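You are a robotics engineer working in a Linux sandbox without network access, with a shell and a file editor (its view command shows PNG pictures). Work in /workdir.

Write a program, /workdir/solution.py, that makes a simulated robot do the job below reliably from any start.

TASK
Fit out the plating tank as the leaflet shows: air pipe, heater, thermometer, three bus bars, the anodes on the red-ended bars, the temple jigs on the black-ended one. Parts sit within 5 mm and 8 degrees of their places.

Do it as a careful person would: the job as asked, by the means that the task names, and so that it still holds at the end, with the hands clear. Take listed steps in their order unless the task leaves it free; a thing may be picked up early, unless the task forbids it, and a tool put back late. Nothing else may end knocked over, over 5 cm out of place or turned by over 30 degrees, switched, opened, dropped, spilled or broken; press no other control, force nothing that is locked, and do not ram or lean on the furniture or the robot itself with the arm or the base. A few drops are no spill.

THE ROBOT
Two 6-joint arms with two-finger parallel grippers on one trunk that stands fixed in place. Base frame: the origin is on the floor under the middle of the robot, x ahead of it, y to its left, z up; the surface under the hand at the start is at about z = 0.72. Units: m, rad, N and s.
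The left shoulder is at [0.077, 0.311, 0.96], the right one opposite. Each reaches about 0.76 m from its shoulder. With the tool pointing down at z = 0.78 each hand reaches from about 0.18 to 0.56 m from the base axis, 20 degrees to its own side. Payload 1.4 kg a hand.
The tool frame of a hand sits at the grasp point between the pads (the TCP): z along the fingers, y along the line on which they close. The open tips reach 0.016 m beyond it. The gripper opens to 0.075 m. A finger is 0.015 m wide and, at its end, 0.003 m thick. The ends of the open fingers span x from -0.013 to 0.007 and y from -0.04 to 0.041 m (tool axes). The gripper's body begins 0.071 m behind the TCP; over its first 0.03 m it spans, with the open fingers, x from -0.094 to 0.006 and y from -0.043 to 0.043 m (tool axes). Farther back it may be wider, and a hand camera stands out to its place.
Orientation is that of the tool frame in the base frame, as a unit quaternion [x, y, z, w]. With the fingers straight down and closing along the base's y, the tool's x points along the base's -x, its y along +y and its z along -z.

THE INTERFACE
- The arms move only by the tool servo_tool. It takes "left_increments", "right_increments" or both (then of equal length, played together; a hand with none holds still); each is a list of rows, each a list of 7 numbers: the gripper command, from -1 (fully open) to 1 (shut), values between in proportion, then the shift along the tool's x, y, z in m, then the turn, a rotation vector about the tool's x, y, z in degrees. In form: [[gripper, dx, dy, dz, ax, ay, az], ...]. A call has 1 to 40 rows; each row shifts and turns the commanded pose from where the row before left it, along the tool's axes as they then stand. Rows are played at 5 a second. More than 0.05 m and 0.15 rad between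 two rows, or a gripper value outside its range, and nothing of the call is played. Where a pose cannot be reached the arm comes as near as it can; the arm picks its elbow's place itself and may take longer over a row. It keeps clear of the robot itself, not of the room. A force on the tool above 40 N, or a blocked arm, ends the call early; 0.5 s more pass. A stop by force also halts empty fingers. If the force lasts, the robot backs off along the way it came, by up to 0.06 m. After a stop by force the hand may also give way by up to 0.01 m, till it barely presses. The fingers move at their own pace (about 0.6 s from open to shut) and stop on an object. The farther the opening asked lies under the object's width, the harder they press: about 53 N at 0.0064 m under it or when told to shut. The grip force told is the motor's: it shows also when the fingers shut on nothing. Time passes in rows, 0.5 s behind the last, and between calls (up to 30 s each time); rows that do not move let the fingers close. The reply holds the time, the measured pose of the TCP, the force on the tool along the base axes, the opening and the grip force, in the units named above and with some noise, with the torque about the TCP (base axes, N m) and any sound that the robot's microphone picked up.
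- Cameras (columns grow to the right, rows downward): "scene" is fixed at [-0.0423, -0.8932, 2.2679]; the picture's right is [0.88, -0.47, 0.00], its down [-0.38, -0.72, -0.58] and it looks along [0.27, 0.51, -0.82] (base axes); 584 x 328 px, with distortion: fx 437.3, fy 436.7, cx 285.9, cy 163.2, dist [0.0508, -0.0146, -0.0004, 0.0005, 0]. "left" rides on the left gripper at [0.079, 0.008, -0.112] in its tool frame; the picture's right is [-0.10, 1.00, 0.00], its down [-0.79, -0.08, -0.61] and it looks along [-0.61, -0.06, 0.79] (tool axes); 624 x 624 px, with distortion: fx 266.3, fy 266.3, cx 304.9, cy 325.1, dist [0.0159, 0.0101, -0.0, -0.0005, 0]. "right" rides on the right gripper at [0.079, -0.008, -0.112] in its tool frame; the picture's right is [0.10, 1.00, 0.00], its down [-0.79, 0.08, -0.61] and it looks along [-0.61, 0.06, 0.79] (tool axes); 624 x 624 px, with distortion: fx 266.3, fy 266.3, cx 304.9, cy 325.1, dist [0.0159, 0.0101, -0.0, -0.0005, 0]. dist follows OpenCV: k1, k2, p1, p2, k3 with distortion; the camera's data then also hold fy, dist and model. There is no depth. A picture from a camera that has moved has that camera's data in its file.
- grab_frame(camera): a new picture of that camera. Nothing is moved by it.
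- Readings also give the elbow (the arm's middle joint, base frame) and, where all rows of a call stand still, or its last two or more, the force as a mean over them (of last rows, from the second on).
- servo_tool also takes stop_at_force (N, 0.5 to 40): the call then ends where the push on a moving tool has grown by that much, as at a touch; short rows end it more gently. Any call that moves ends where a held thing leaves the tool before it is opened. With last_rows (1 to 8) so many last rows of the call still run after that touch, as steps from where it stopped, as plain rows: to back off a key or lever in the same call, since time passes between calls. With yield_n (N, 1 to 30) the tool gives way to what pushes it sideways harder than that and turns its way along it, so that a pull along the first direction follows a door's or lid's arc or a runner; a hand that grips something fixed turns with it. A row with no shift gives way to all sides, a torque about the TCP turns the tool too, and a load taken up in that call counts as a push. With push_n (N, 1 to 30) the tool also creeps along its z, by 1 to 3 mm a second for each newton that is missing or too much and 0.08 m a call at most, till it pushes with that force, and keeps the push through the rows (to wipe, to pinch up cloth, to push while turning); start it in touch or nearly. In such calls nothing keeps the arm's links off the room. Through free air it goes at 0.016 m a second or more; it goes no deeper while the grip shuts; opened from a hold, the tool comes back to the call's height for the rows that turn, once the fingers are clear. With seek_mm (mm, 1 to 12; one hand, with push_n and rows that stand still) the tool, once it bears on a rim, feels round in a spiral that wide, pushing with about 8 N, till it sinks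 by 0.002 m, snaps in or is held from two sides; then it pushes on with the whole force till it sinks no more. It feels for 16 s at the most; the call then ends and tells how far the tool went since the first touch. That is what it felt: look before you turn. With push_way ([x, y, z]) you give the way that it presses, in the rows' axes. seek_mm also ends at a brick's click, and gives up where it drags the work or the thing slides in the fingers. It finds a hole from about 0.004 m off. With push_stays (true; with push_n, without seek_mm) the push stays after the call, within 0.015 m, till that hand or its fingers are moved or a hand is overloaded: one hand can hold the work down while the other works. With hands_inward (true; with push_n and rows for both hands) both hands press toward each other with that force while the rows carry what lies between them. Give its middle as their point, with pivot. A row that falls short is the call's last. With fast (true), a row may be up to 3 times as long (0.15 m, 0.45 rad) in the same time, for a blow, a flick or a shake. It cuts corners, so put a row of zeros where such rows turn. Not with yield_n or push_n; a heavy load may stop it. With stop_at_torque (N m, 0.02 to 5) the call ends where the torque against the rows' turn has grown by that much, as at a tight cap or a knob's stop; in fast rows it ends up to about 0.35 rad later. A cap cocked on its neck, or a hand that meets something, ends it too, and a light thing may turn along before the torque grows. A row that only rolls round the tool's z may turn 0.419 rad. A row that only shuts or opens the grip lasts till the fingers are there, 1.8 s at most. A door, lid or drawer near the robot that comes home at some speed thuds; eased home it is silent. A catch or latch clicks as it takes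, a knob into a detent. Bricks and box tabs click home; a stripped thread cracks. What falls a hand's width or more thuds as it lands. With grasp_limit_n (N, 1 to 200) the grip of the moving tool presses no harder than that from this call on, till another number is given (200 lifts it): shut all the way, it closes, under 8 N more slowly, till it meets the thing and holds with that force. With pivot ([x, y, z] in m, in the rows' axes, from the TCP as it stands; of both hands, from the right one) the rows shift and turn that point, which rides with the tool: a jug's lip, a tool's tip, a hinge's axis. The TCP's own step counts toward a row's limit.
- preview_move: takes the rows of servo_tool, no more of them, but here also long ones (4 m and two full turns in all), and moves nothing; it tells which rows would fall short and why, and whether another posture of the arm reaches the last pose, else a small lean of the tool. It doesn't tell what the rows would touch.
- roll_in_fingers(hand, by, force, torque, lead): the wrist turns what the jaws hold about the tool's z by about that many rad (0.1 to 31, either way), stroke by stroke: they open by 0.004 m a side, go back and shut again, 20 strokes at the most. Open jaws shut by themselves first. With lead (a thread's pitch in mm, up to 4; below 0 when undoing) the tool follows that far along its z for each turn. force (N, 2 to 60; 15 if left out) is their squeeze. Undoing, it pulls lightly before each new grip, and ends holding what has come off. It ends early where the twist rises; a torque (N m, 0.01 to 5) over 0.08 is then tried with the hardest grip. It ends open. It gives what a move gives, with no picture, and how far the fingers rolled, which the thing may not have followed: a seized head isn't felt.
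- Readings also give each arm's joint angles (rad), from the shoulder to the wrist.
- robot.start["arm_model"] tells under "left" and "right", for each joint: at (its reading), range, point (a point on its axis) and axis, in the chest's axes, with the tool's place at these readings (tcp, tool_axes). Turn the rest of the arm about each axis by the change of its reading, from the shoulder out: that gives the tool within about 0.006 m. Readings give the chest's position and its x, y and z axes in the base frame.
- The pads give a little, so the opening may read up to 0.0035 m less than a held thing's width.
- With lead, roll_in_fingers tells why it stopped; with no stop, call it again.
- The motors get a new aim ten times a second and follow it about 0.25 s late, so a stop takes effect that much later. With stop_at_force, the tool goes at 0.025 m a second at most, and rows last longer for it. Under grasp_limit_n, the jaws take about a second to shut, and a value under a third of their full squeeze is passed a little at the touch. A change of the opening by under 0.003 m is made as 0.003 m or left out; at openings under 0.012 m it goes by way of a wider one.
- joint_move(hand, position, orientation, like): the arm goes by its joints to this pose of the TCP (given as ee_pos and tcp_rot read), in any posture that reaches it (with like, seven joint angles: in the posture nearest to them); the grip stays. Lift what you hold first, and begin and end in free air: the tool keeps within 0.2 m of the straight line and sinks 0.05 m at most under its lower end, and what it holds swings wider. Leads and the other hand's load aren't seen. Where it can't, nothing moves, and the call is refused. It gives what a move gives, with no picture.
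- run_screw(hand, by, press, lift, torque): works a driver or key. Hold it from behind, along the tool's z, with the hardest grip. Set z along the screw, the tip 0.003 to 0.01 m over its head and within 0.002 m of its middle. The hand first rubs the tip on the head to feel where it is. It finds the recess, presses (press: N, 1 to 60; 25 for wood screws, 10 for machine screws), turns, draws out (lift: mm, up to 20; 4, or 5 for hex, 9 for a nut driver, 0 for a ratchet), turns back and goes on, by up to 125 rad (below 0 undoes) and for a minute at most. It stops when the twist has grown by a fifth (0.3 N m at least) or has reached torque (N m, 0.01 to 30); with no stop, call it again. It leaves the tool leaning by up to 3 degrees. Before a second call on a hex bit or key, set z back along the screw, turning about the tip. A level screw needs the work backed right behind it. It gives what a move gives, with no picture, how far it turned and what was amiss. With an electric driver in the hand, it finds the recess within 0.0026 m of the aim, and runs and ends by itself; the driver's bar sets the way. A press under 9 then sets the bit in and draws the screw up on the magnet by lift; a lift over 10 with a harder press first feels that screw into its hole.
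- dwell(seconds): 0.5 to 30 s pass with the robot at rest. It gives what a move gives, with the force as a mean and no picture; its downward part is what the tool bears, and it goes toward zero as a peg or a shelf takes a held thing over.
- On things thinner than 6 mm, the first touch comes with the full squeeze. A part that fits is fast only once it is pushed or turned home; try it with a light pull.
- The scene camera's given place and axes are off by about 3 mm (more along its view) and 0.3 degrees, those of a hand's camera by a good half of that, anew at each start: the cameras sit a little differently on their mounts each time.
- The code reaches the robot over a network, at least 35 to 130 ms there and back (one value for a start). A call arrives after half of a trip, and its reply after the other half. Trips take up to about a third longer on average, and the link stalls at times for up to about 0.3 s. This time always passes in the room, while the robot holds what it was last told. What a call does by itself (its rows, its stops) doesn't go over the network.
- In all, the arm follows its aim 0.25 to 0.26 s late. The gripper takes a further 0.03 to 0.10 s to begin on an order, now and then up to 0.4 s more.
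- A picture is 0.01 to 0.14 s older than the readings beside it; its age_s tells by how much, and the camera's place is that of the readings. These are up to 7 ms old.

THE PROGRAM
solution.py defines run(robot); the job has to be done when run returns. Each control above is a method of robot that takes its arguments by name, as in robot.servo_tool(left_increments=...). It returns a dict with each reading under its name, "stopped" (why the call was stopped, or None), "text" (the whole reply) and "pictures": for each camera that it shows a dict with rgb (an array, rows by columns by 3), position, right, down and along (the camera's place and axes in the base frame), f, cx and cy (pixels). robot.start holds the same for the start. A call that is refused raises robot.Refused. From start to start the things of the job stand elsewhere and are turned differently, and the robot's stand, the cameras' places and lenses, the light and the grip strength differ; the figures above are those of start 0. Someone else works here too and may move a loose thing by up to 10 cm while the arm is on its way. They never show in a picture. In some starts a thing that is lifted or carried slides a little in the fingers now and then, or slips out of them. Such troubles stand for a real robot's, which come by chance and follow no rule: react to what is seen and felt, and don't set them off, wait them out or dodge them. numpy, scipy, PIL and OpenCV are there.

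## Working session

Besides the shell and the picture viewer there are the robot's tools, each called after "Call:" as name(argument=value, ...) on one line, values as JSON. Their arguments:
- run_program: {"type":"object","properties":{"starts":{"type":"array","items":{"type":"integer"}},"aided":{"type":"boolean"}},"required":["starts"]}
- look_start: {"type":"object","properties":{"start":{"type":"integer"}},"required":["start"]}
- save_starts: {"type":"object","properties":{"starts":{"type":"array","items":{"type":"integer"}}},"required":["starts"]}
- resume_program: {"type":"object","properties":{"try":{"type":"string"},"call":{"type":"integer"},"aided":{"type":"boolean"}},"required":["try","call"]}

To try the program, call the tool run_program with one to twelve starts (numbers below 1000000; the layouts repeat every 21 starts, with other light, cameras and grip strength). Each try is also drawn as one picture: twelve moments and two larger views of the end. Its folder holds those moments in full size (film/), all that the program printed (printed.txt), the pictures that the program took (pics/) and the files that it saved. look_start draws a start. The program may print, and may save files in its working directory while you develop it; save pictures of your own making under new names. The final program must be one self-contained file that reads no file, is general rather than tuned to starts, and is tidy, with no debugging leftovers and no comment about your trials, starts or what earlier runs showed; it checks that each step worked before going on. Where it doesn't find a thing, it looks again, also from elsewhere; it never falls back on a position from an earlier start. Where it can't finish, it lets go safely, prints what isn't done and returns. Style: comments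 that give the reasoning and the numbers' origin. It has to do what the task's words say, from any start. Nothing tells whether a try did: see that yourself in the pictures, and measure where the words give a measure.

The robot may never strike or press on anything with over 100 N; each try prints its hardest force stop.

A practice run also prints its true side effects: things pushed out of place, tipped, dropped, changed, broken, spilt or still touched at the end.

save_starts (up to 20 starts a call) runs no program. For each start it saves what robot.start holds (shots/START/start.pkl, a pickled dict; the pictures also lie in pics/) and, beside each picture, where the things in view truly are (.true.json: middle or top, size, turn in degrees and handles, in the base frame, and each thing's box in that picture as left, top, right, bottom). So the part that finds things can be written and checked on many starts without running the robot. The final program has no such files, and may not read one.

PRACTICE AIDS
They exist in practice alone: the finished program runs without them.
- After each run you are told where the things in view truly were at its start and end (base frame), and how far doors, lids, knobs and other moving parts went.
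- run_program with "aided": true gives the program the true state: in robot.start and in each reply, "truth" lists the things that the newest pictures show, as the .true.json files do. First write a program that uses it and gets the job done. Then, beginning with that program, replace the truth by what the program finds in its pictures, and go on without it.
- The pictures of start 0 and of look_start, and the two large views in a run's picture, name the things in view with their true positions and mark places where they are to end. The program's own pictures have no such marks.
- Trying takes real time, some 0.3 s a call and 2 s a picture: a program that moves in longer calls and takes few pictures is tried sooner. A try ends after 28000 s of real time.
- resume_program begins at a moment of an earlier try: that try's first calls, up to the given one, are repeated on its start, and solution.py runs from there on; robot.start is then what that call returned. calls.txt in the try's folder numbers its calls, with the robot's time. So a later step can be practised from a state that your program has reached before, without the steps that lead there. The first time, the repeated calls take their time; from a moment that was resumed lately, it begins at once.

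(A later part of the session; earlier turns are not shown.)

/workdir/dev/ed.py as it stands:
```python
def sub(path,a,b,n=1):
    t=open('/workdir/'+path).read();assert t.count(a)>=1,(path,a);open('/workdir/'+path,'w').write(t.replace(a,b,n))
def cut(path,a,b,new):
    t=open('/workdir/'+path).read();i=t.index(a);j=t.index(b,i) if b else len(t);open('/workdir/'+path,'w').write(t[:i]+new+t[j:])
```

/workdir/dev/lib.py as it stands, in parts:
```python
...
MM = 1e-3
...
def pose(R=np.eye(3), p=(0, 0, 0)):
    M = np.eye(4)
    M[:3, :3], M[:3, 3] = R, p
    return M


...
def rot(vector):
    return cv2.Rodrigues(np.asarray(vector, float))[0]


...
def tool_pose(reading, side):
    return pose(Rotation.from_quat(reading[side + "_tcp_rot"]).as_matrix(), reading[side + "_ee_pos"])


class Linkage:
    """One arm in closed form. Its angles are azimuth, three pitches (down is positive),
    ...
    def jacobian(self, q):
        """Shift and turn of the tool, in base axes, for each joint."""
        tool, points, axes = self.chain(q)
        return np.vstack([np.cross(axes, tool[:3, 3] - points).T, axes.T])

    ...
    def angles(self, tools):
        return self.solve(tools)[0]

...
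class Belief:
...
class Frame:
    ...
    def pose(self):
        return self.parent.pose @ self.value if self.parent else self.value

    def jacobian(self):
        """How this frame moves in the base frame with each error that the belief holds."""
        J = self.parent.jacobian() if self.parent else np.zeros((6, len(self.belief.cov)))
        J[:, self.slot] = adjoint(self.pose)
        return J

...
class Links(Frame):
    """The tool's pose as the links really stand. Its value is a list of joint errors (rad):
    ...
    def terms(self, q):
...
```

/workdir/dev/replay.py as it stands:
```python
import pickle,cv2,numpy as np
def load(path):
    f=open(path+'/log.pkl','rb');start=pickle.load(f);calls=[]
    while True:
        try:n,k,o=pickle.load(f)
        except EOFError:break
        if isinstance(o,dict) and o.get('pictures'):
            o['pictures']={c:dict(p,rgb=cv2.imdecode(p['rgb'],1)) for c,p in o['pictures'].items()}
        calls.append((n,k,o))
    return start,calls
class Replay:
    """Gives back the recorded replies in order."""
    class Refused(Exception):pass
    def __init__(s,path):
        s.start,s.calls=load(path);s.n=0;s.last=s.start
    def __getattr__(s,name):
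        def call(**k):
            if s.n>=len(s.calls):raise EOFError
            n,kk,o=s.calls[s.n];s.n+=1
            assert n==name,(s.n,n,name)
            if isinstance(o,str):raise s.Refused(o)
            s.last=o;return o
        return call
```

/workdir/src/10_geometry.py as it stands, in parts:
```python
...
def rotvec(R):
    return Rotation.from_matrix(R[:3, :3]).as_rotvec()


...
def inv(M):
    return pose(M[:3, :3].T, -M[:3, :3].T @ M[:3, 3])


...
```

View /workdir/v/a.png

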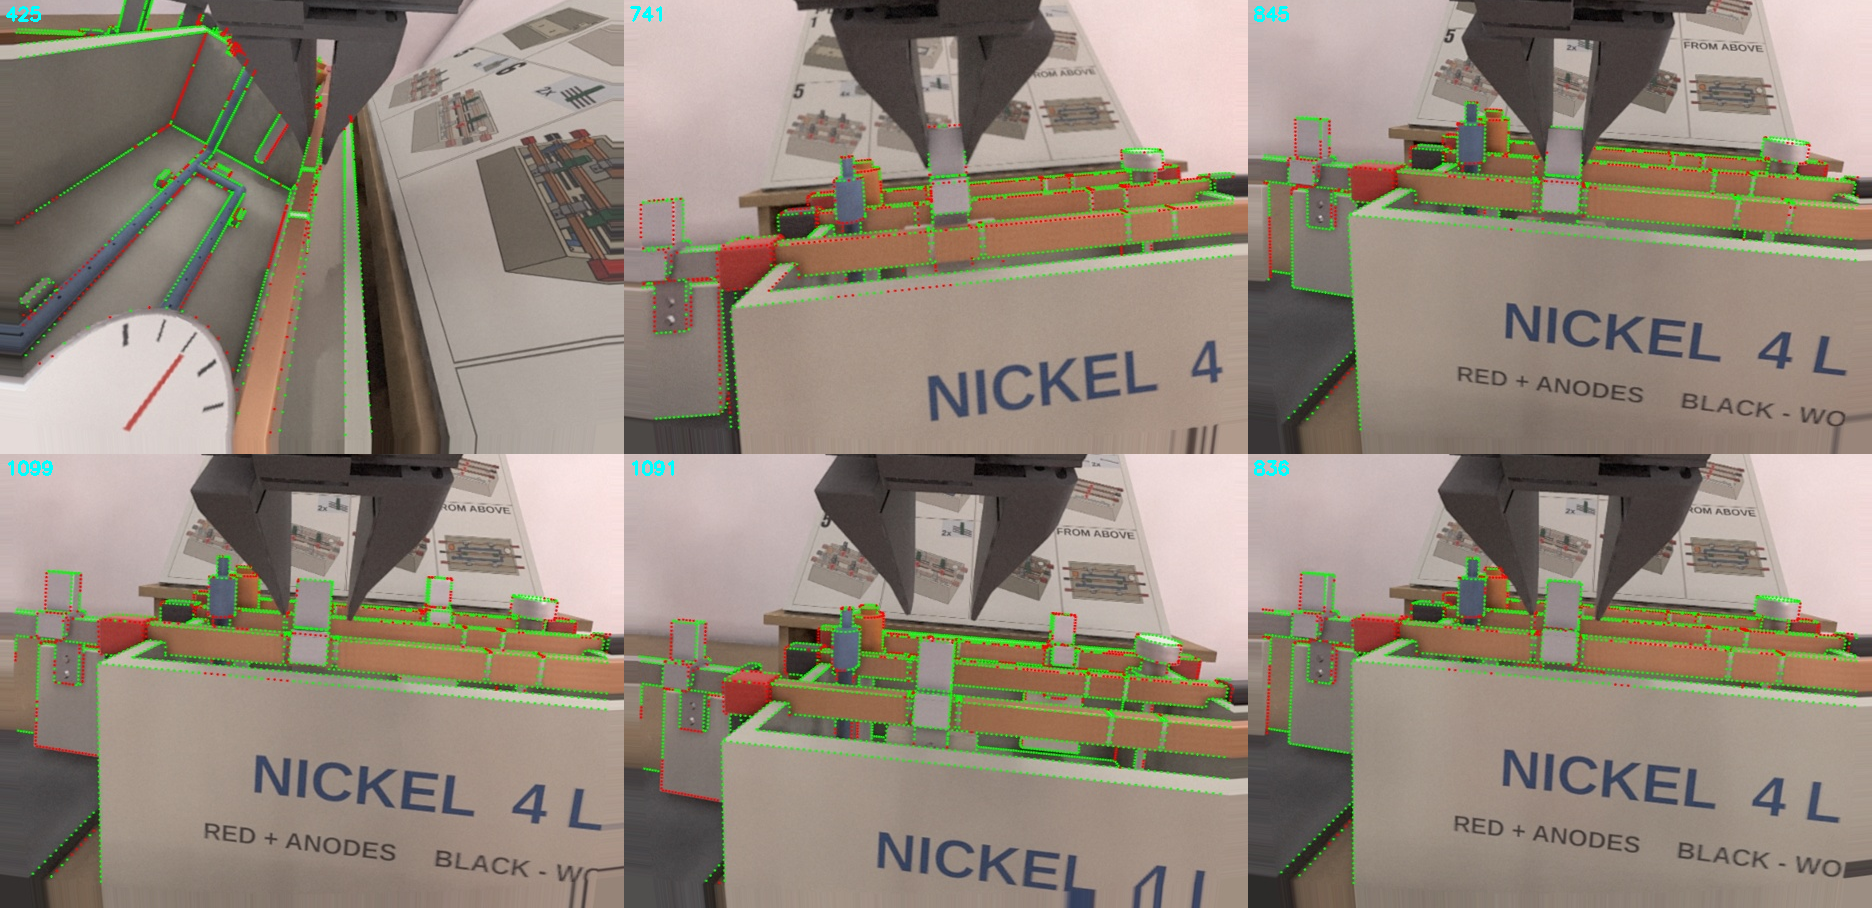

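```bash
cd /workdir && cat dev/joints.py; cat > dev/jt.py <<'E'
# jt.py RUN from to : per call joint angle, change of command, error (read-command) in mrad
import sys;sys.path.insert(0,'dev')
from lib import *
from replay import load
import pickle
def calls_of(run):
    f=open('runs/%s/log.pkl'%run,'rb');start=pickle.load(f);calls=[]
    while True:
        try:n,k,o=pickle.load(f)
        except EOFError:break
        if isinstance(o,dict):o.pop('pictures',None)
        calls.append((n,k,o))
    return start,calls
def table(run):
    start,calls=calls_of(run);L={s:Linkage(start,s) for s in('left','right')};C={};out=[]
    for i,(n,k,o) in enumerate(calls,1):
        if n=='joint_move':C[k['hand']]=pose(Rotation.from_quat(k['orientation']).as_matrix(),k['position'])
        if n=='servo_tool':
            s='left' if 'left_increments' in k else 'right';q0=L[s].angles(C[s])
            for r in k[s+'_increments']:C[s]=C[s]@pose(rot(np.radians(r[4:])),r[1:4])
            R=tool_pose(o,s)
            out.append(dict(i=i,s=s,q0=q0,qc=L[s].angles(C[s]),q=L[s].angles(R),n=len(k[s+'_increments']),stop=o['stopped'],slow='stop_at_force' in k,F=o[s+'_wrist_force'],C=C[s],R=R,t=o['clock'],L=L[s]))
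            if o['stopped']:C[s]=R
    return out
if __name__=='__main__':
    f=lambda v:'['+' '.join('%4.0f'%x for x in v)+']'
    for r in table(sys.argv[1]):
        if int(sys.argv[2])<=r['i']<=int(sys.argv[3]):
            print(r['i'],r['s'][0],r['n'],'el %.0f'%np.degrees(r['qc'][2]),'dq',f(1e3*(r['qc']-r['q0'])[:5]),'err',f(1e3*(r['q']-r['qc'])[:5]),'dp',f((r['R'][:3,3]-r['C'][:3,3])/MM))
E
OMP_NUM_THREADS=1 python3 dev/jt.py 017_start7 745 790; OMP_NUM_THREADS=1 python3 dev/jt.py 017_start7 400 424
```

```text
import sys;sys.path.insert(0,'dev')
from lib import *;from replay import *
np.set_printoptions(linewidth=220,suppress=True,precision=1,formatter={'float':lambda x:'%5.1f'%x})
def series(run,side):
    st,calls=load('runs/'+run);L=Linkage(st,side);cmd=L.tool(L.at_start);out=[]
    for n,(name,k,o) in enumerate(calls,1):
        if isinstance(o,str) or name=='grab_frame':continue
        mine=False
        if name=='joint_move' and k['hand']==side:cmd=pose(Rotation.from_quat(k['orientation']).as_matrix(),k['position']);mine=True
        rows=k.get(side+'_increments',[])
        for r in rows:cmd=cmd@pose(rot(np.radians(r[4:])),r[1:4]);mine=True
        rd=tool_pose(o,side);q=L.angles(rd)
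        tau=L.jacobian(q).T@np.r_[o[side+'_wrist_force'],o[side+'_torque']]
        out.append(dict(n=n,name=name,mine=mine,rows=len(rows),t=o['clock'],qc=L.angles(cmd),q=q,tau=tau,cmd=cmd,read=rd,L=L))
    return out
if __name__=='__main__':
    S=[s for s in series(sys.argv[1],sys.argv[2]) if int(sys.argv[3])<=s['n']<=int(sys.argv[4])];q0=S[0]['q']
    for s in S:print(s['n'],s['name'][0],'%.1f'%s['t'],'cmd',(s['qc']-q0)*1e3,'q',(s['q']-q0)*1e3,'tau',s['tau']*10)
745 l 1 el 53 dq [   0   -8  -25   33   -1] err [  -2   10   12   -3  -16] dp [  -3   -2  -10]
746 l 1 el 51 dq [   0   -6  -30   35   -1] err [  -1   10    8   -1  -15] dp [  -2   -1  -10]
747 l 1 el 49 dq [   0   -4  -31   35   -1] err [   0   13    4    1  -15] dp [  -2   -1  -10]
748 l 1 el 48 dq [  -0   -4  -32   36   -0] err [   0   15   -0    7  -13] dp [  -2   -1  -10]
749 l 1 el 46 dq [  -0    0  -38   38   -0] err [   2   15   -1    6  -14] dp [  -1   -1  -10]
750 l 1 el 43 dq [  -0    8  -40   40   -0] err [   1   10   -2    9  -12] dp [  -1   -1   -7]
751 l 8 el 58 dq [ -31  -98  256 -320   97] err [   0   14   -5   44  -17] dp [  -5    1  -14]
754 l 10 el 38 dq [  32  137 -345  408 -119] err [  -3   -4   11   -0    6] dp [  -2    1   -2]
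757 l 1 el 39 dq [   6    9   12  -33   -3] err [  -1   -0    6   25   -2] dp [  -5    3   -6]
758 l 1 el 38 dq [  -3    8  -18    2    6] err [  -2    7   -6   23   -8] dp [  -4    0   -5]
759 l 1 el 38 dq [   1   -4    3   -9    5] err [  -1    9    0   29  -13] dp [  -5    1  -10]
760 l 1 el 38 dq [   1   -3    0   -8    6] err [  -1   13   -3   34  -18] dp [  -6    0  -11]
761 l 1 el 38 dq [   0   -5    5   -9    6] err [  -2   18  -11   43  -16] dp [  -6    0  -13]
762 l 1 el 39 dq [  -0   -6    6   -9    2] err [  -1    9   -0   33  -17] dp [  -6    0  -10]
765 l 1 el 42 dq [   4  -22   59  -49    6] err [  -1   10   -0   41  -19] dp [  -7    1  -12]
766 l 1 el 42 dq [  -2    6    1    4   -1] err [  -2    5    0   27  -13] dp [  -5   -0   -7]
767 l 1 el 41 dq [   3    1  -22    2   13] err [  -3    6   -2   29  -14] dp [  -5   -1   -7]
770 l 3 el 37 dq [  -9   24  -70  126  -43] err [  -0   -6   14   -3    3] dp [  -1    1   -1]
773 l 1 el 39 dq [  -3   -7   35  -48   -4] err [   1    6   -5   38    3] dp [  -4    4   -6]
774 l 1 el 37 dq [   1   10  -22    5    5] err [  -1    8  -17   30   -3] dp [  -2    1   -2]
775 l 1 el 39 dq [   1   -8   19  -21    4] err [  -0   14  -18   46   -5] dp [  -4    2   -7]
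776 l 1 el 38 dq [   1   -0   -2   -8    4] err [  -1    6    8   29  -12] dp [  -6    2  -11]
777 l 1 el 38 dq [   0   -1   -2    3    6] err [   0    8   -2   22  -17] dp [  -4   -0   -8]
778 l 1 el 39 dq [   1   -9   18   -9    6] err [  -3   14   -6   34  -14] dp [  -6   -0  -11]
781 l 1 el 42 dq [   1   -5   39  -41    6] err [  -3   15   -7   46  -18] dp [  -7    1  -13]
782 l 1 el 44 dq [  -2    1   34  -33    1] err [  -2    8    5   28  -17] dp [  -6    1  -11]
783 l 2 el 46 dq [  -2    4   41  -39    1] err [  -0    1   14   22  -17] dp [  -6    2  -10]
784 l 1 el 48 dq [  -2    6   32  -34    1] err [   0   -2    7   29  -15] dp [  -6    3   -6]
785 l 1 el 49 dq [  -1    5   31  -36    1] err [  -0    1   -3   34  -13] dp [  -5    2   -5]
786 l 1 el 51 dq [  -1    5   35  -39    1] err [   0   -1    1   31  -15] dp [  -6    2   -5]
787 l 1 el 53 dq [  -0    7   28  -35    1] err [  -1   -3    0   33  -13] dp [  -6    2   -4]
790 l 2 el 58 dq [ -14  -40   83  -92   48] err [  -3   14   -5   44  -17] dp [  -7    0  -13]
400 r 37 el 37 dq [-196  351 -950  304  -33] err [  -0    0   -5   44    4] dp [  -8   -2   -4]
403 r 2 el 38 dq [  -3   11   19  -17   -8] err [  -2    2   -8   37   10] dp [  -6   -1   -3]
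404 r 1 el 37 dq [   3    6  -21    2    0] err [  -2   -2    8   31    6] dp [  -8   -3   -6]
405 r 1 el 36 dq [   2    5  -14   -1    4] err [  -0    8  -15   35    1] dp [  -5   -2   -4]
406 r 1 el 37 dq [  -1  -10   18  -20    4] err [  -3   13  -10   44   -2] dp [  -7   -5  -10]
407 r 1 el 38 dq [   1   -6    6  -10    2] err [  -3   15   -4   41   -5] dp [  -7   -5  -14]
408 r 1 el 38 dq [   0   -7    8   -8    3] err [  -2   20  -12   39   -6] dp [  -6   -4  -13]
411 r 1 el 40 dq [   3   -9   28  -22    1] err [  -2   24  -25   53   -8] dp [  -6   -5  -13]
412 r 1 el 41 dq [  -1   -2   28  -22   -0] err [  -0   14   -3   40   -9] dp [  -8   -4  -13]
413 r 1 el 42 dq [  -0    3   12  -13    0] err [   0   10   -3   36   -9] dp [  -7   -4  -10]
414 r 1 el 43 dq [  -0    0   21  -21    0] err [   1    8    1   36   -9] dp [  -8   -4  -10]
415 r 1 el 44 dq [  -0    4   12  -16    0] err [   1    6    1   35  -10] dp [  -7   -4   -9]
416 r 1 el 45 dq [  -0    4   14  -18    0] err [   1    3    3   31  -10] dp [  -7   -3   -7]
419 r 1 el 45 dq [  -1    2   13  -15   -1] err [   1    5  -16   49   -7] dp [  -6   -3   -4]
420 r 1 el 45 dq [  -0    0   -0    1    0] err [  -0    5  -12   46   -6] dp [  -6   -3   -5]
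421 r 1 el 46 dq [  -0    2   13  -15   -0] err [  -0    3  -12   46   -8] dp [  -6   -4   -4]
422 r 1 el 46 dq [  -0    0   -0    1    0] err [  -1    2   -9   41   -6] dp [  -6   -3   -4]
423 r 1 el 46 dq [  -1  -17    5   -2    9] err [   0   18  -17   47  -10] dp [  -6   -4  -11]
```

```bash
cd /workdir && python3 - <<'E'
import sys;sys.path.insert(0,'dev')
from ed import *
sub('dev/jt.py',"C=C[s],R=R,","C=C[s],R=R,qj=(np.array(o[s+'_joint angles'])[L[s].JOINTS]-L[s].zero)*L[s].signs,")
E
cat > dev/t25.py <<'E'
import sys;sys.path.insert(0,'dev')
from jt import *
f=lambda v:'['+' '.join('%4.0f'%x for x in v)+']'
T=table(sys.argv[1]);p=None
print('joint reading - pose angles: mean',f(np.mean([1e3*(r['qj']-r['q']) for r in T],0)),'sd',np.std([1e3*(r['qj']-r['q']) for r in T],0).round(1))
for r in T:
    if int(sys.argv[2])<=r['i']<=int(sys.argv[3]) and p:
        print(r['i'],r['n'],'%.1f'%(r['t']-p['t']),'dc',f(1e3*(r['qc']-r['q0'])[1:4]),'dq',f(1e3*(r['qj']-p['qj'])[1:4]),'err',f(1e3*(r['qj']-r['qc'])[1:4]),'%3.0f'%(1e3*(r['qj']-r['qc'])[1:4].sum()),'dp',f((r['R'][:3,3]-r['C'][:3,3])/MM))
    p=r
E
OMP_NUM_THREADS=1 python3 dev/t25.py 017_start7 400 456; python3 -c "import matplotlib; print(matplotlib.__version__)"
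```

```text
joint reading - pose angles: mean [  -0   -1    1   -0    0   -0] sd [0.8 1.5 3.1 2.4 1.2 1.1]
400 37 9.8 dc [ 351 -950  304] dq [ 344 -958  351] err [  -2    2   41]  40 dp [  -8   -2   -4]
403 2 3.9 dc [  11   19  -17] dq [  14   14  -23] err [   0   -3   35]  32 dp [  -6   -1   -3]
404 1 0.8 dc [   6  -21    2] dq [   3   -7   -5] err [  -3   11   28]  36 dp [  -8   -3   -6]
405 1 0.7 dc [   5  -14   -1] dq [  12  -32    2] err [   5   -7   31]  28 dp [  -5   -2   -4]
406 1 0.8 dc [ -10   18  -20] dq [  -3   16   -7] err [  11   -9   44]  46 dp [  -7   -5  -10]
407 1 0.7 dc [  -6    6  -10] dq [  -2   10  -12] err [  15   -5   42]  52 dp [  -7   -5  -14]
408 1 0.8 dc [  -7    8   -8] dq [  -5    4  -11] err [  17   -9   39]  47 dp [  -6   -4  -13]
411 1 3.5 dc [  -9   28  -22] dq [  -5   17  -10] err [  21  -19   50]  52 dp [  -6   -5  -13]
412 1 0.8 dc [  -2   28  -22] dq [ -11   46  -32] err [  12   -1   40]  52 dp [  -8   -4  -13]
413 1 0.7 dc [   3   12  -13] dq [   0   10  -19] err [   9   -3   35]  41 dp [  -7   -4  -10]
414 1 0.8 dc [   0   21  -21] dq [   0   23  -17] err [   9   -0   39]  47 dp [  -8   -4  -10]
415 1 0.8 dc [   4   12  -16] dq [   0   16  -21] err [   5    4   33]  42 dp [  -7   -4   -9]
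416 1 0.8 dc [   4   14  -18] dq [   2   14  -19] err [   2    4   32]  39 dp [  -7   -3   -7]
419 1 2.2 dc [   2   13  -15] dq [   2   -2   -2] err [   2  -11   45]  37 dp [  -6   -3   -4]
420 1 0.8 dc [   0   -0    1] dq [   0    3   -4] err [   2   -8   41]  35 dp [  -6   -3   -5]
421 1 0.7 dc [   2   13  -15] dq [   1   11  -10] err [   2  -10   45]  37 dp [  -6   -4   -4]
422 1 0.8 dc [   0   -0    1] dq [   0    1   -2] err [   2   -8   43]  36 dp [  -6   -3   -4]
423 1 0.9 dc [ -17    5   -2] dq [  -3    0    0] err [  16  -14   44]  47 dp [  -6   -4  -11]
426 1 2.5 dc [ -16  -14   29] dq [ -23    2    2] err [  10    3   17]  29 dp [  -4   -3  -10]
427 1 0.8 dc [  -8  -10   20] dq [  -7   -7   14] err [  10    6   11]  27 dp [  -4   -2  -10]
428 4 1.4 dc [  35 -130  168] dq [  23 -131  162] err [  -2    5    5]   8 dp [  -2    1   -2]
431 1 3.7 dc [  13   12  -35] dq [  12    7   -3] err [  -3   -0   37]  34 dp [  -7   -1   -3]
432 1 0.8 dc [   8  -21    2] dq [   9  -17   -2] err [  -2    4   34]  35 dp [  -7   -2   -5]
433 1 0.7 dc [   4  -13   -2] dq [   7  -14   -4] err [   1    3   31]  35 dp [  -6   -3   -6]
434 1 0.8 dc [  -4    6  -12] dq [   0    0   -5] err [   5   -4   38]  40 dp [  -6   -4   -7]
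435 1 0.7 dc [  -8   13  -16] dq [  -2   12  -14] err [  11   -5   40]  47 dp [  -7   -5  -11]
436 1 0.8 dc [  -8   10  -10] dq [  -7   12  -12] err [  12   -3   39]  48 dp [  -7   -6  -12]
439 1 3.6 dc [  -7   26  -20] dq [  -2    7   -9] err [  17  -21   50]  46 dp [  -6   -6  -10]
440 1 0.8 dc [  -5   31  -25] dq [  -8   42  -28] err [  14  -10   47]  51 dp [  -7   -6  -12]
441 1 0.7 dc [   2   14  -15] dq [  -2   16  -17] err [  11   -9   44]  46 dp [  -7   -5  -10]
442 1 0.8 dc [   2   17  -19] dq [   2   10  -18] err [  11  -16   45]  40 dp [  -5   -5   -7]
443 1 0.9 dc [   1   23  -23] dq [  -2   32  -27] err [   8   -7   41]  43 dp [  -7   -4   -9]
444 1 0.7 dc [   4   12  -16] dq [   2   10  -16] err [   6   -9   41]  38 dp [  -5   -5   -6]
447 1 2.2 dc [   2   12  -14] dq [   0   11  -12] err [   4  -11   43]  37 dp [  -6   -4   -5]
448 1 0.7 dc [   2   12  -14] dq [   0   17  -18] err [   2   -5   39]  36 dp [  -6   -4   -6]
449 1 0.8 dc [   3    7  -10] dq [   1    9  -10] err [  -0   -3   39]  36 dp [  -6   -4   -5]
450 1 0.8 dc [   4    7  -10] dq [   2    5   -9] err [  -2   -5   41]  34 dp [  -6   -3   -3]
451 1 0.7 dc [ -24   20  -13] dq [ -14   30  -21] err [   8    5   32]  46 dp [  -7   -5  -12]
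454 1 2.4 dc [ -26   18  -13] dq [ -21    5   -7] err [  13   -8   38]  43 dp [  -6   -5  -11]
455 1 0.9 dc [  -9  -16   39] dq [  -7  -12   16] err [  15   -3   15]  26 dp [  -3   -2  -10]
456 1 0.8 dc [ -11   -6   19] dq [ -10   -9   22] err [  16   -6   18]  28 dp [  -4   -3  -11]Traceback (most recent call last):
  File "<string>", line 1, in <module>
    import matplotlib; print(matplotlib.__version__)
    ^^^^^^^^^^^^^^^^^
ModuleNotFoundError: No module named 'matplotlib'
```

```bash
cd /workdir && cat > dev/t26.py <<'E'
import sys;sys.path.insert(0,'dev')
from jt import *
import pickle,os
D=[]
for run in ['017_start0','017_start3','017_start5','017_start7']:
    T=table(run);prev={}
    for r in T:
        p=prev.get(r['s']);prev[r['s']]=r
        if not p or r['stop']:continue
        lk=Links(Belief(),r['L']) if 'lk' not in p else p['lk'];r['lk']=lk
        tau=np.diag(lk.terms(r['qj'])[:,6:12]);J=r['L'].jacobian(r['qj'])
        D.append(dict(run=run,i=r['i'],s=r['s'],slow=r['slow'],n=r['n'],tau=tau,J=J,dq=r['qj']-p['qj'],dc=r['qc']-r['q0'],err=r['qj']-r['qc'],e=r['C'][:3,3]-r['R'][:3,3],pe=p['C'][:3,3]-p['R'][:3,3],q=r['qj'],gap=r['i']-p['i'],er=rotvec(r['C']@inv(r['R']))))
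pickle.dump(D,open('m/servo.pkl','wb'));print(len(D))
E
OMP_NUM_THREADS=1 python3 dev/t26.py; cat > dev/t27.py <<'E'
import pickle,numpy as np
np.set_printoptions(precision=2,suppress=True,linewidth=200)
D=pickle.load(open('m/servo.pkl','rb'))
for run in sorted({d['run'] for d in D})+['']:
  print(run)
  for j in range(6) if not run else (1,2,3):
    S=[d for d in D if d['slow'] and run in d['run'] and abs(d['dq'][j])>[.003,.006,.01,.01,.006,.006][j] and d['dq'][j]*d['dc'][j]>0]
    X=[];y=[]
    for d in S:
        s=np.sign(d['dq'][j]);Ji=np.linalg.inv(d['J']);e=(d['e']+d['pe'])/2
        X.append([1,d['tau'][j],-s,-s*abs(d['tau'][j]),(Ji[:,:3]@(e/np.linalg.norm(e)))[j],1e3*(Ji[:,:3]@e)[j],1e3*(Ji[:,3:]@d['er'])[j]*0]);y.append(1e3*d['err'][j])
    X=np.array(X);y=np.array(y);o=[]
    for cols in ([0,2],[0,1,2,3],[0,1,2,3,4]):
        b=np.linalg.lstsq(X[:,cols],y,rcond=1e-6)[0];o+=[b,'rms %.1f'%np.std(y-X[:,cols]@b)]
    print(' ',j,len(S),'tau %.2f..%.2f'%(X[:,1].min(),X[:,1].max()),*o)
E
python3 dev/t27.py
```

```text
2643
017_start0
  1 100 tau 3.94..11.73 [0.47 4.07] rms 2.6 [-0.    0.07  1.74  0.29] rms 2.4 [-0.24  0.17  0.14  0.27 -0.7 ] rms 2.4
  2 124 tau 3.97..5.82 [3.32 3.9 ] rms 5.7 [-1.58  0.93 -5.12  1.68] rms 5.7 [-2.42  1.4  -2.01  0.91  0.46] rms 5.5
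  3 140 tau 0.38..1.15 [ 0.83 14.74] rms 5.6 [-8.42  9.52  6.82  8.06] rms 5.1 [-10.64   9.28   9.24   5.75   0.97] rms 4.8
017_start3
  1 311 tau 2.86..11.70 [1.63 4.92] rms 4.0 [-3.26  0.53  3.24  0.18] rms 3.8 [-3.13  0.5   3.6   0.18  0.14] rms 3.7
  2 429 tau 3.71..5.86 [-0.87  3.16] rms 7.3 [28.81 -5.52  3.21 -0.06] rms 7.1 [30.07 -5.86  2.67  0.11 -0.14] rms 7.1
  3 508 tau 0.21..1.17 [ 7.83 16.16] rms 9.4 [-1.01 10.47 14.2   2.24] rms 9.1 [-4.52  9.38 14.14  1.95  1.83] rms 8.2
017_start5
  1 240 tau 3.46..12.18 [2.9 5.6] rms 4.8 [1.62 0.15 1.16 0.49] rms 4.7 [-0.7   0.5   0.35  0.35 -1.01] rms 4.4
  2 354 tau 3.35..5.85 [2.07 2.24] rms 8.1 [-18.68   3.92  -3.78   1.15] rms 7.9 [-9.41  1.47 -3.18  1.35 -0.81] rms 7.3
  3 431 tau 0.25..1.16 [ 3.85 13.99] rms 9.0 [-0.05  5.21 10.22  5.05] rms 8.8 [-3.33  3.41  9.25  5.68  1.55] rms 8.1
017_start7
  1 322 tau 3.71..12.61 [1.83 5.89] rms 6.2 [-1.33  0.34 -1.56  0.77] rms 5.9 [-3.24  0.62 -0.85  0.58 -0.47] rms 5.4
  2 436 tau 3.44..5.80 [0.93 2.57] rms 11.7 [-8.94  1.81  4.21 -0.29] rms 11.7 [-0.56 -0.61  2.47  0.42 -1.05] rms 10.7
  3 507 tau 0.40..1.22 [ 9.33 16.09] rms 11.0 [ 8.49  0.92 13.65  2.64] rms 11.0 [ 7.33 -2.54 12.61  2.85  1.51] rms 10.1

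  0 343 tau 0.00..0.00 [-0.04  0.15] rms 2.4 [-0.04  0.    0.15  0.  ] rms 2.4 [-0.02 -0.    0.22  0.   -0.58] rms 2.3
  1 973 tau 2.86..12.61 [1.91 5.31] rms 5.0 [-1.06  0.33  0.82  0.49] rms 4.8 [-2.06  0.5   0.37  0.42 -0.46] rms 4.6
  2 1343 tau 3.35..5.86 [0.89 2.82] rms 9.2 [-2.8   0.69  1.57  0.24] rms 9.2 [ 2.89 -0.93  0.3   0.75 -0.7 ] rms 8.8
  3 1586 tau 0.21..1.22 [ 6.6  15.52] rms 10.1 [ 0.6   7.03 12.21  3.87] rms 9.9 [-2.37  5.7  11.88  3.74  1.49] rms 9.2
  4 160 tau -0.30..0.23 [-2.    9.69] rms 6.9 [-0.08 21.35  8.84  1.13] rms 6.3 [-0.01 21.1   8.23  3.22  0.96] rms 6.3
  5 86 tau -0.00..0.00 [1.01 8.52] rms 3.7 [   1.57 5803.49    8.13 1956.9 ] rms 3.5 [   1.53 5853.4     8.32 1261.26   -0.52] rms 3.5
```

```bash
cd /workdir && cat > dev/t28.py <<'E'
import pickle,numpy as np
np.set_printoptions(precision=1,suppress=True,linewidth=200)
D=pickle.load(open('m/servo.pkl','rb'))
def model(tau,which):
    if which==0:return np.zeros(6),np.array([1.5,4,4,10,11,9])*1e-3
    return np.array([0,.2*tau[1],0,7*tau[3],21*tau[4],0])*1e-3,np.array([1,1+.5*abs(tau[1]),3,12+4*abs(tau[3]),9,8.5])*1e-3
for which in (0,1):
    lead={};R=[]
    for d in D:
        g,f=model(d['tau'],which);k=(d['run'],d['s'])
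        lead[k]=np.clip(lead.get(k,0)+d['dc']/f,-1,1) if d['slow'] else np.sign(d['dc'])
        step=d['J'][:3]@d['dc']
        res=(-d['e']-d['J'][:3]@(g-f*lead[k]))*1e3
        rad=np.array([np.cos(d['q'][0]),np.sin(d['q'][0]),0])
        if d['slow'] and abs(step[2])>.002:R.append([np.sign(step[2]),np.degrees(d['q'][2]),res[2],res@rad,res@np.cross([0,0,1],rad),d['i'],int(d['run'][-1]),d['tau'][3]])
    R=np.array(R)
    for s in(-1,1):
      for lo,hi in((0,50),(50,75),(75,180)):
        S=R[(R[:,0]==s)&(R[:,1]>lo)&(R[:,1]<=hi)]
        print(which,'dir',s,'elbow',lo,len(S),'z pct',np.percentile(S[:,2],[1,10,50,90,97,99.5]),'rad',np.percentile(S[:,3],[10,50,90]),'tan',np.percentile(S[:,4],[10,50,90]))
for st in (0,3,5,7):
    S=R[(R[:,0]==-1)&(R[:,6]==st)];print(st,np.percentile(S[:,2],[10,50,90]),[(int(r[5]),round(r[2],1)) for r in S if r[2]>3.5])
E
python3 dev/t28.py | sed 's/np.float64//g'
```

```text
0 dir -1 elbow 0 334 z pct [-13.6 -10.1  -5.4  -2.   -0.9   0.3] rad [-6.6 -4.2 -1.4] tan [-2.2 -0.5  1.3]
0 dir -1 elbow 50 509 z pct [-9.6 -6.4 -2.6 -0.1  0.9  2.8] rad [-4.9 -2.2 -0.2] tan [-1.7 -0.1  1.6]
0 dir -1 elbow 75 222 z pct [-4.4 -2.9 -1.3  0.   0.5  1.2] rad [-2.6 -1.6 -0.2] tan [-1.   0.2  1.3]
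0 dir 1 elbow 0 233 z pct [-10.7  -7.3  -2.5  -0.2   0.3   0.8] rad [-4.6 -0.6  1.5] tan [-1.6 -0.2  1.2]
0 dir 1 elbow 50 276 z pct [-9.  -5.3 -1.7  0.2  1.1  2. ] rad [-2.6  0.2  1.8] tan [-1.5 -0.1  1.4]
0 dir 1 elbow 75 304 z pct [-5.6 -4.3 -1.2  0.4  1.   1.6] rad [-3.1 -0.6  1. ] tan [-1.4 -0.2  1.5]
1 dir -1 elbow 0 334 z pct [-9.9 -5.9 -3.2  0.9  2.7  4.2] rad [-4.2 -2.   1.2] tan [-1.6 -0.1  1.3]
1 dir -1 elbow 50 509 z pct [-7.5 -4.2 -0.8  1.9  3.   3.9] rad [-2.3  0.1  2.3] tan [-1.4  0.   1.3]
1 dir -1 elbow 75 222 z pct [-2.4 -1.   0.9  1.8  2.1  2.5] rad [0.2 1.1 2. ] tan [-0.8  0.3  1.4]
1 dir 1 elbow 0 233 z pct [-7.  -5.1 -0.4  2.1  2.8  3.3] rad [-3.1 -0.2  1.7] tan [-1.2  0.1  1.5]
1 dir 1 elbow 50 276 z pct [-6.  -3.4  0.8  2.6  3.5  4.8] rad [-2.5  0.6  2.2] tan [-1.5 -0.2  1.2]
1 dir 1 elbow 75 304 z pct [-4.4 -3.2 -0.6  1.1  2.1  2.8] rad [-3.  -0.6  1.4] tan [-1.2 -0.   1.6]
0 [-0.8  0.5  1.8] [(58, (4.1)), (137, (4.6))]
3 [-3.6 -0.1  1.9] [(1111, (4.3)), (1112, (3.8))]
5 [-4.3 -1.9  0.9] [(248, (4.2)), (249, (8.8)), (520, (3.9)), (554, (3.5))]
7 [-6.1 -2.2  1.7] [(347, (3.6)), (351, (3.5)), (352, (3.8)), (353, (3.9))]
```

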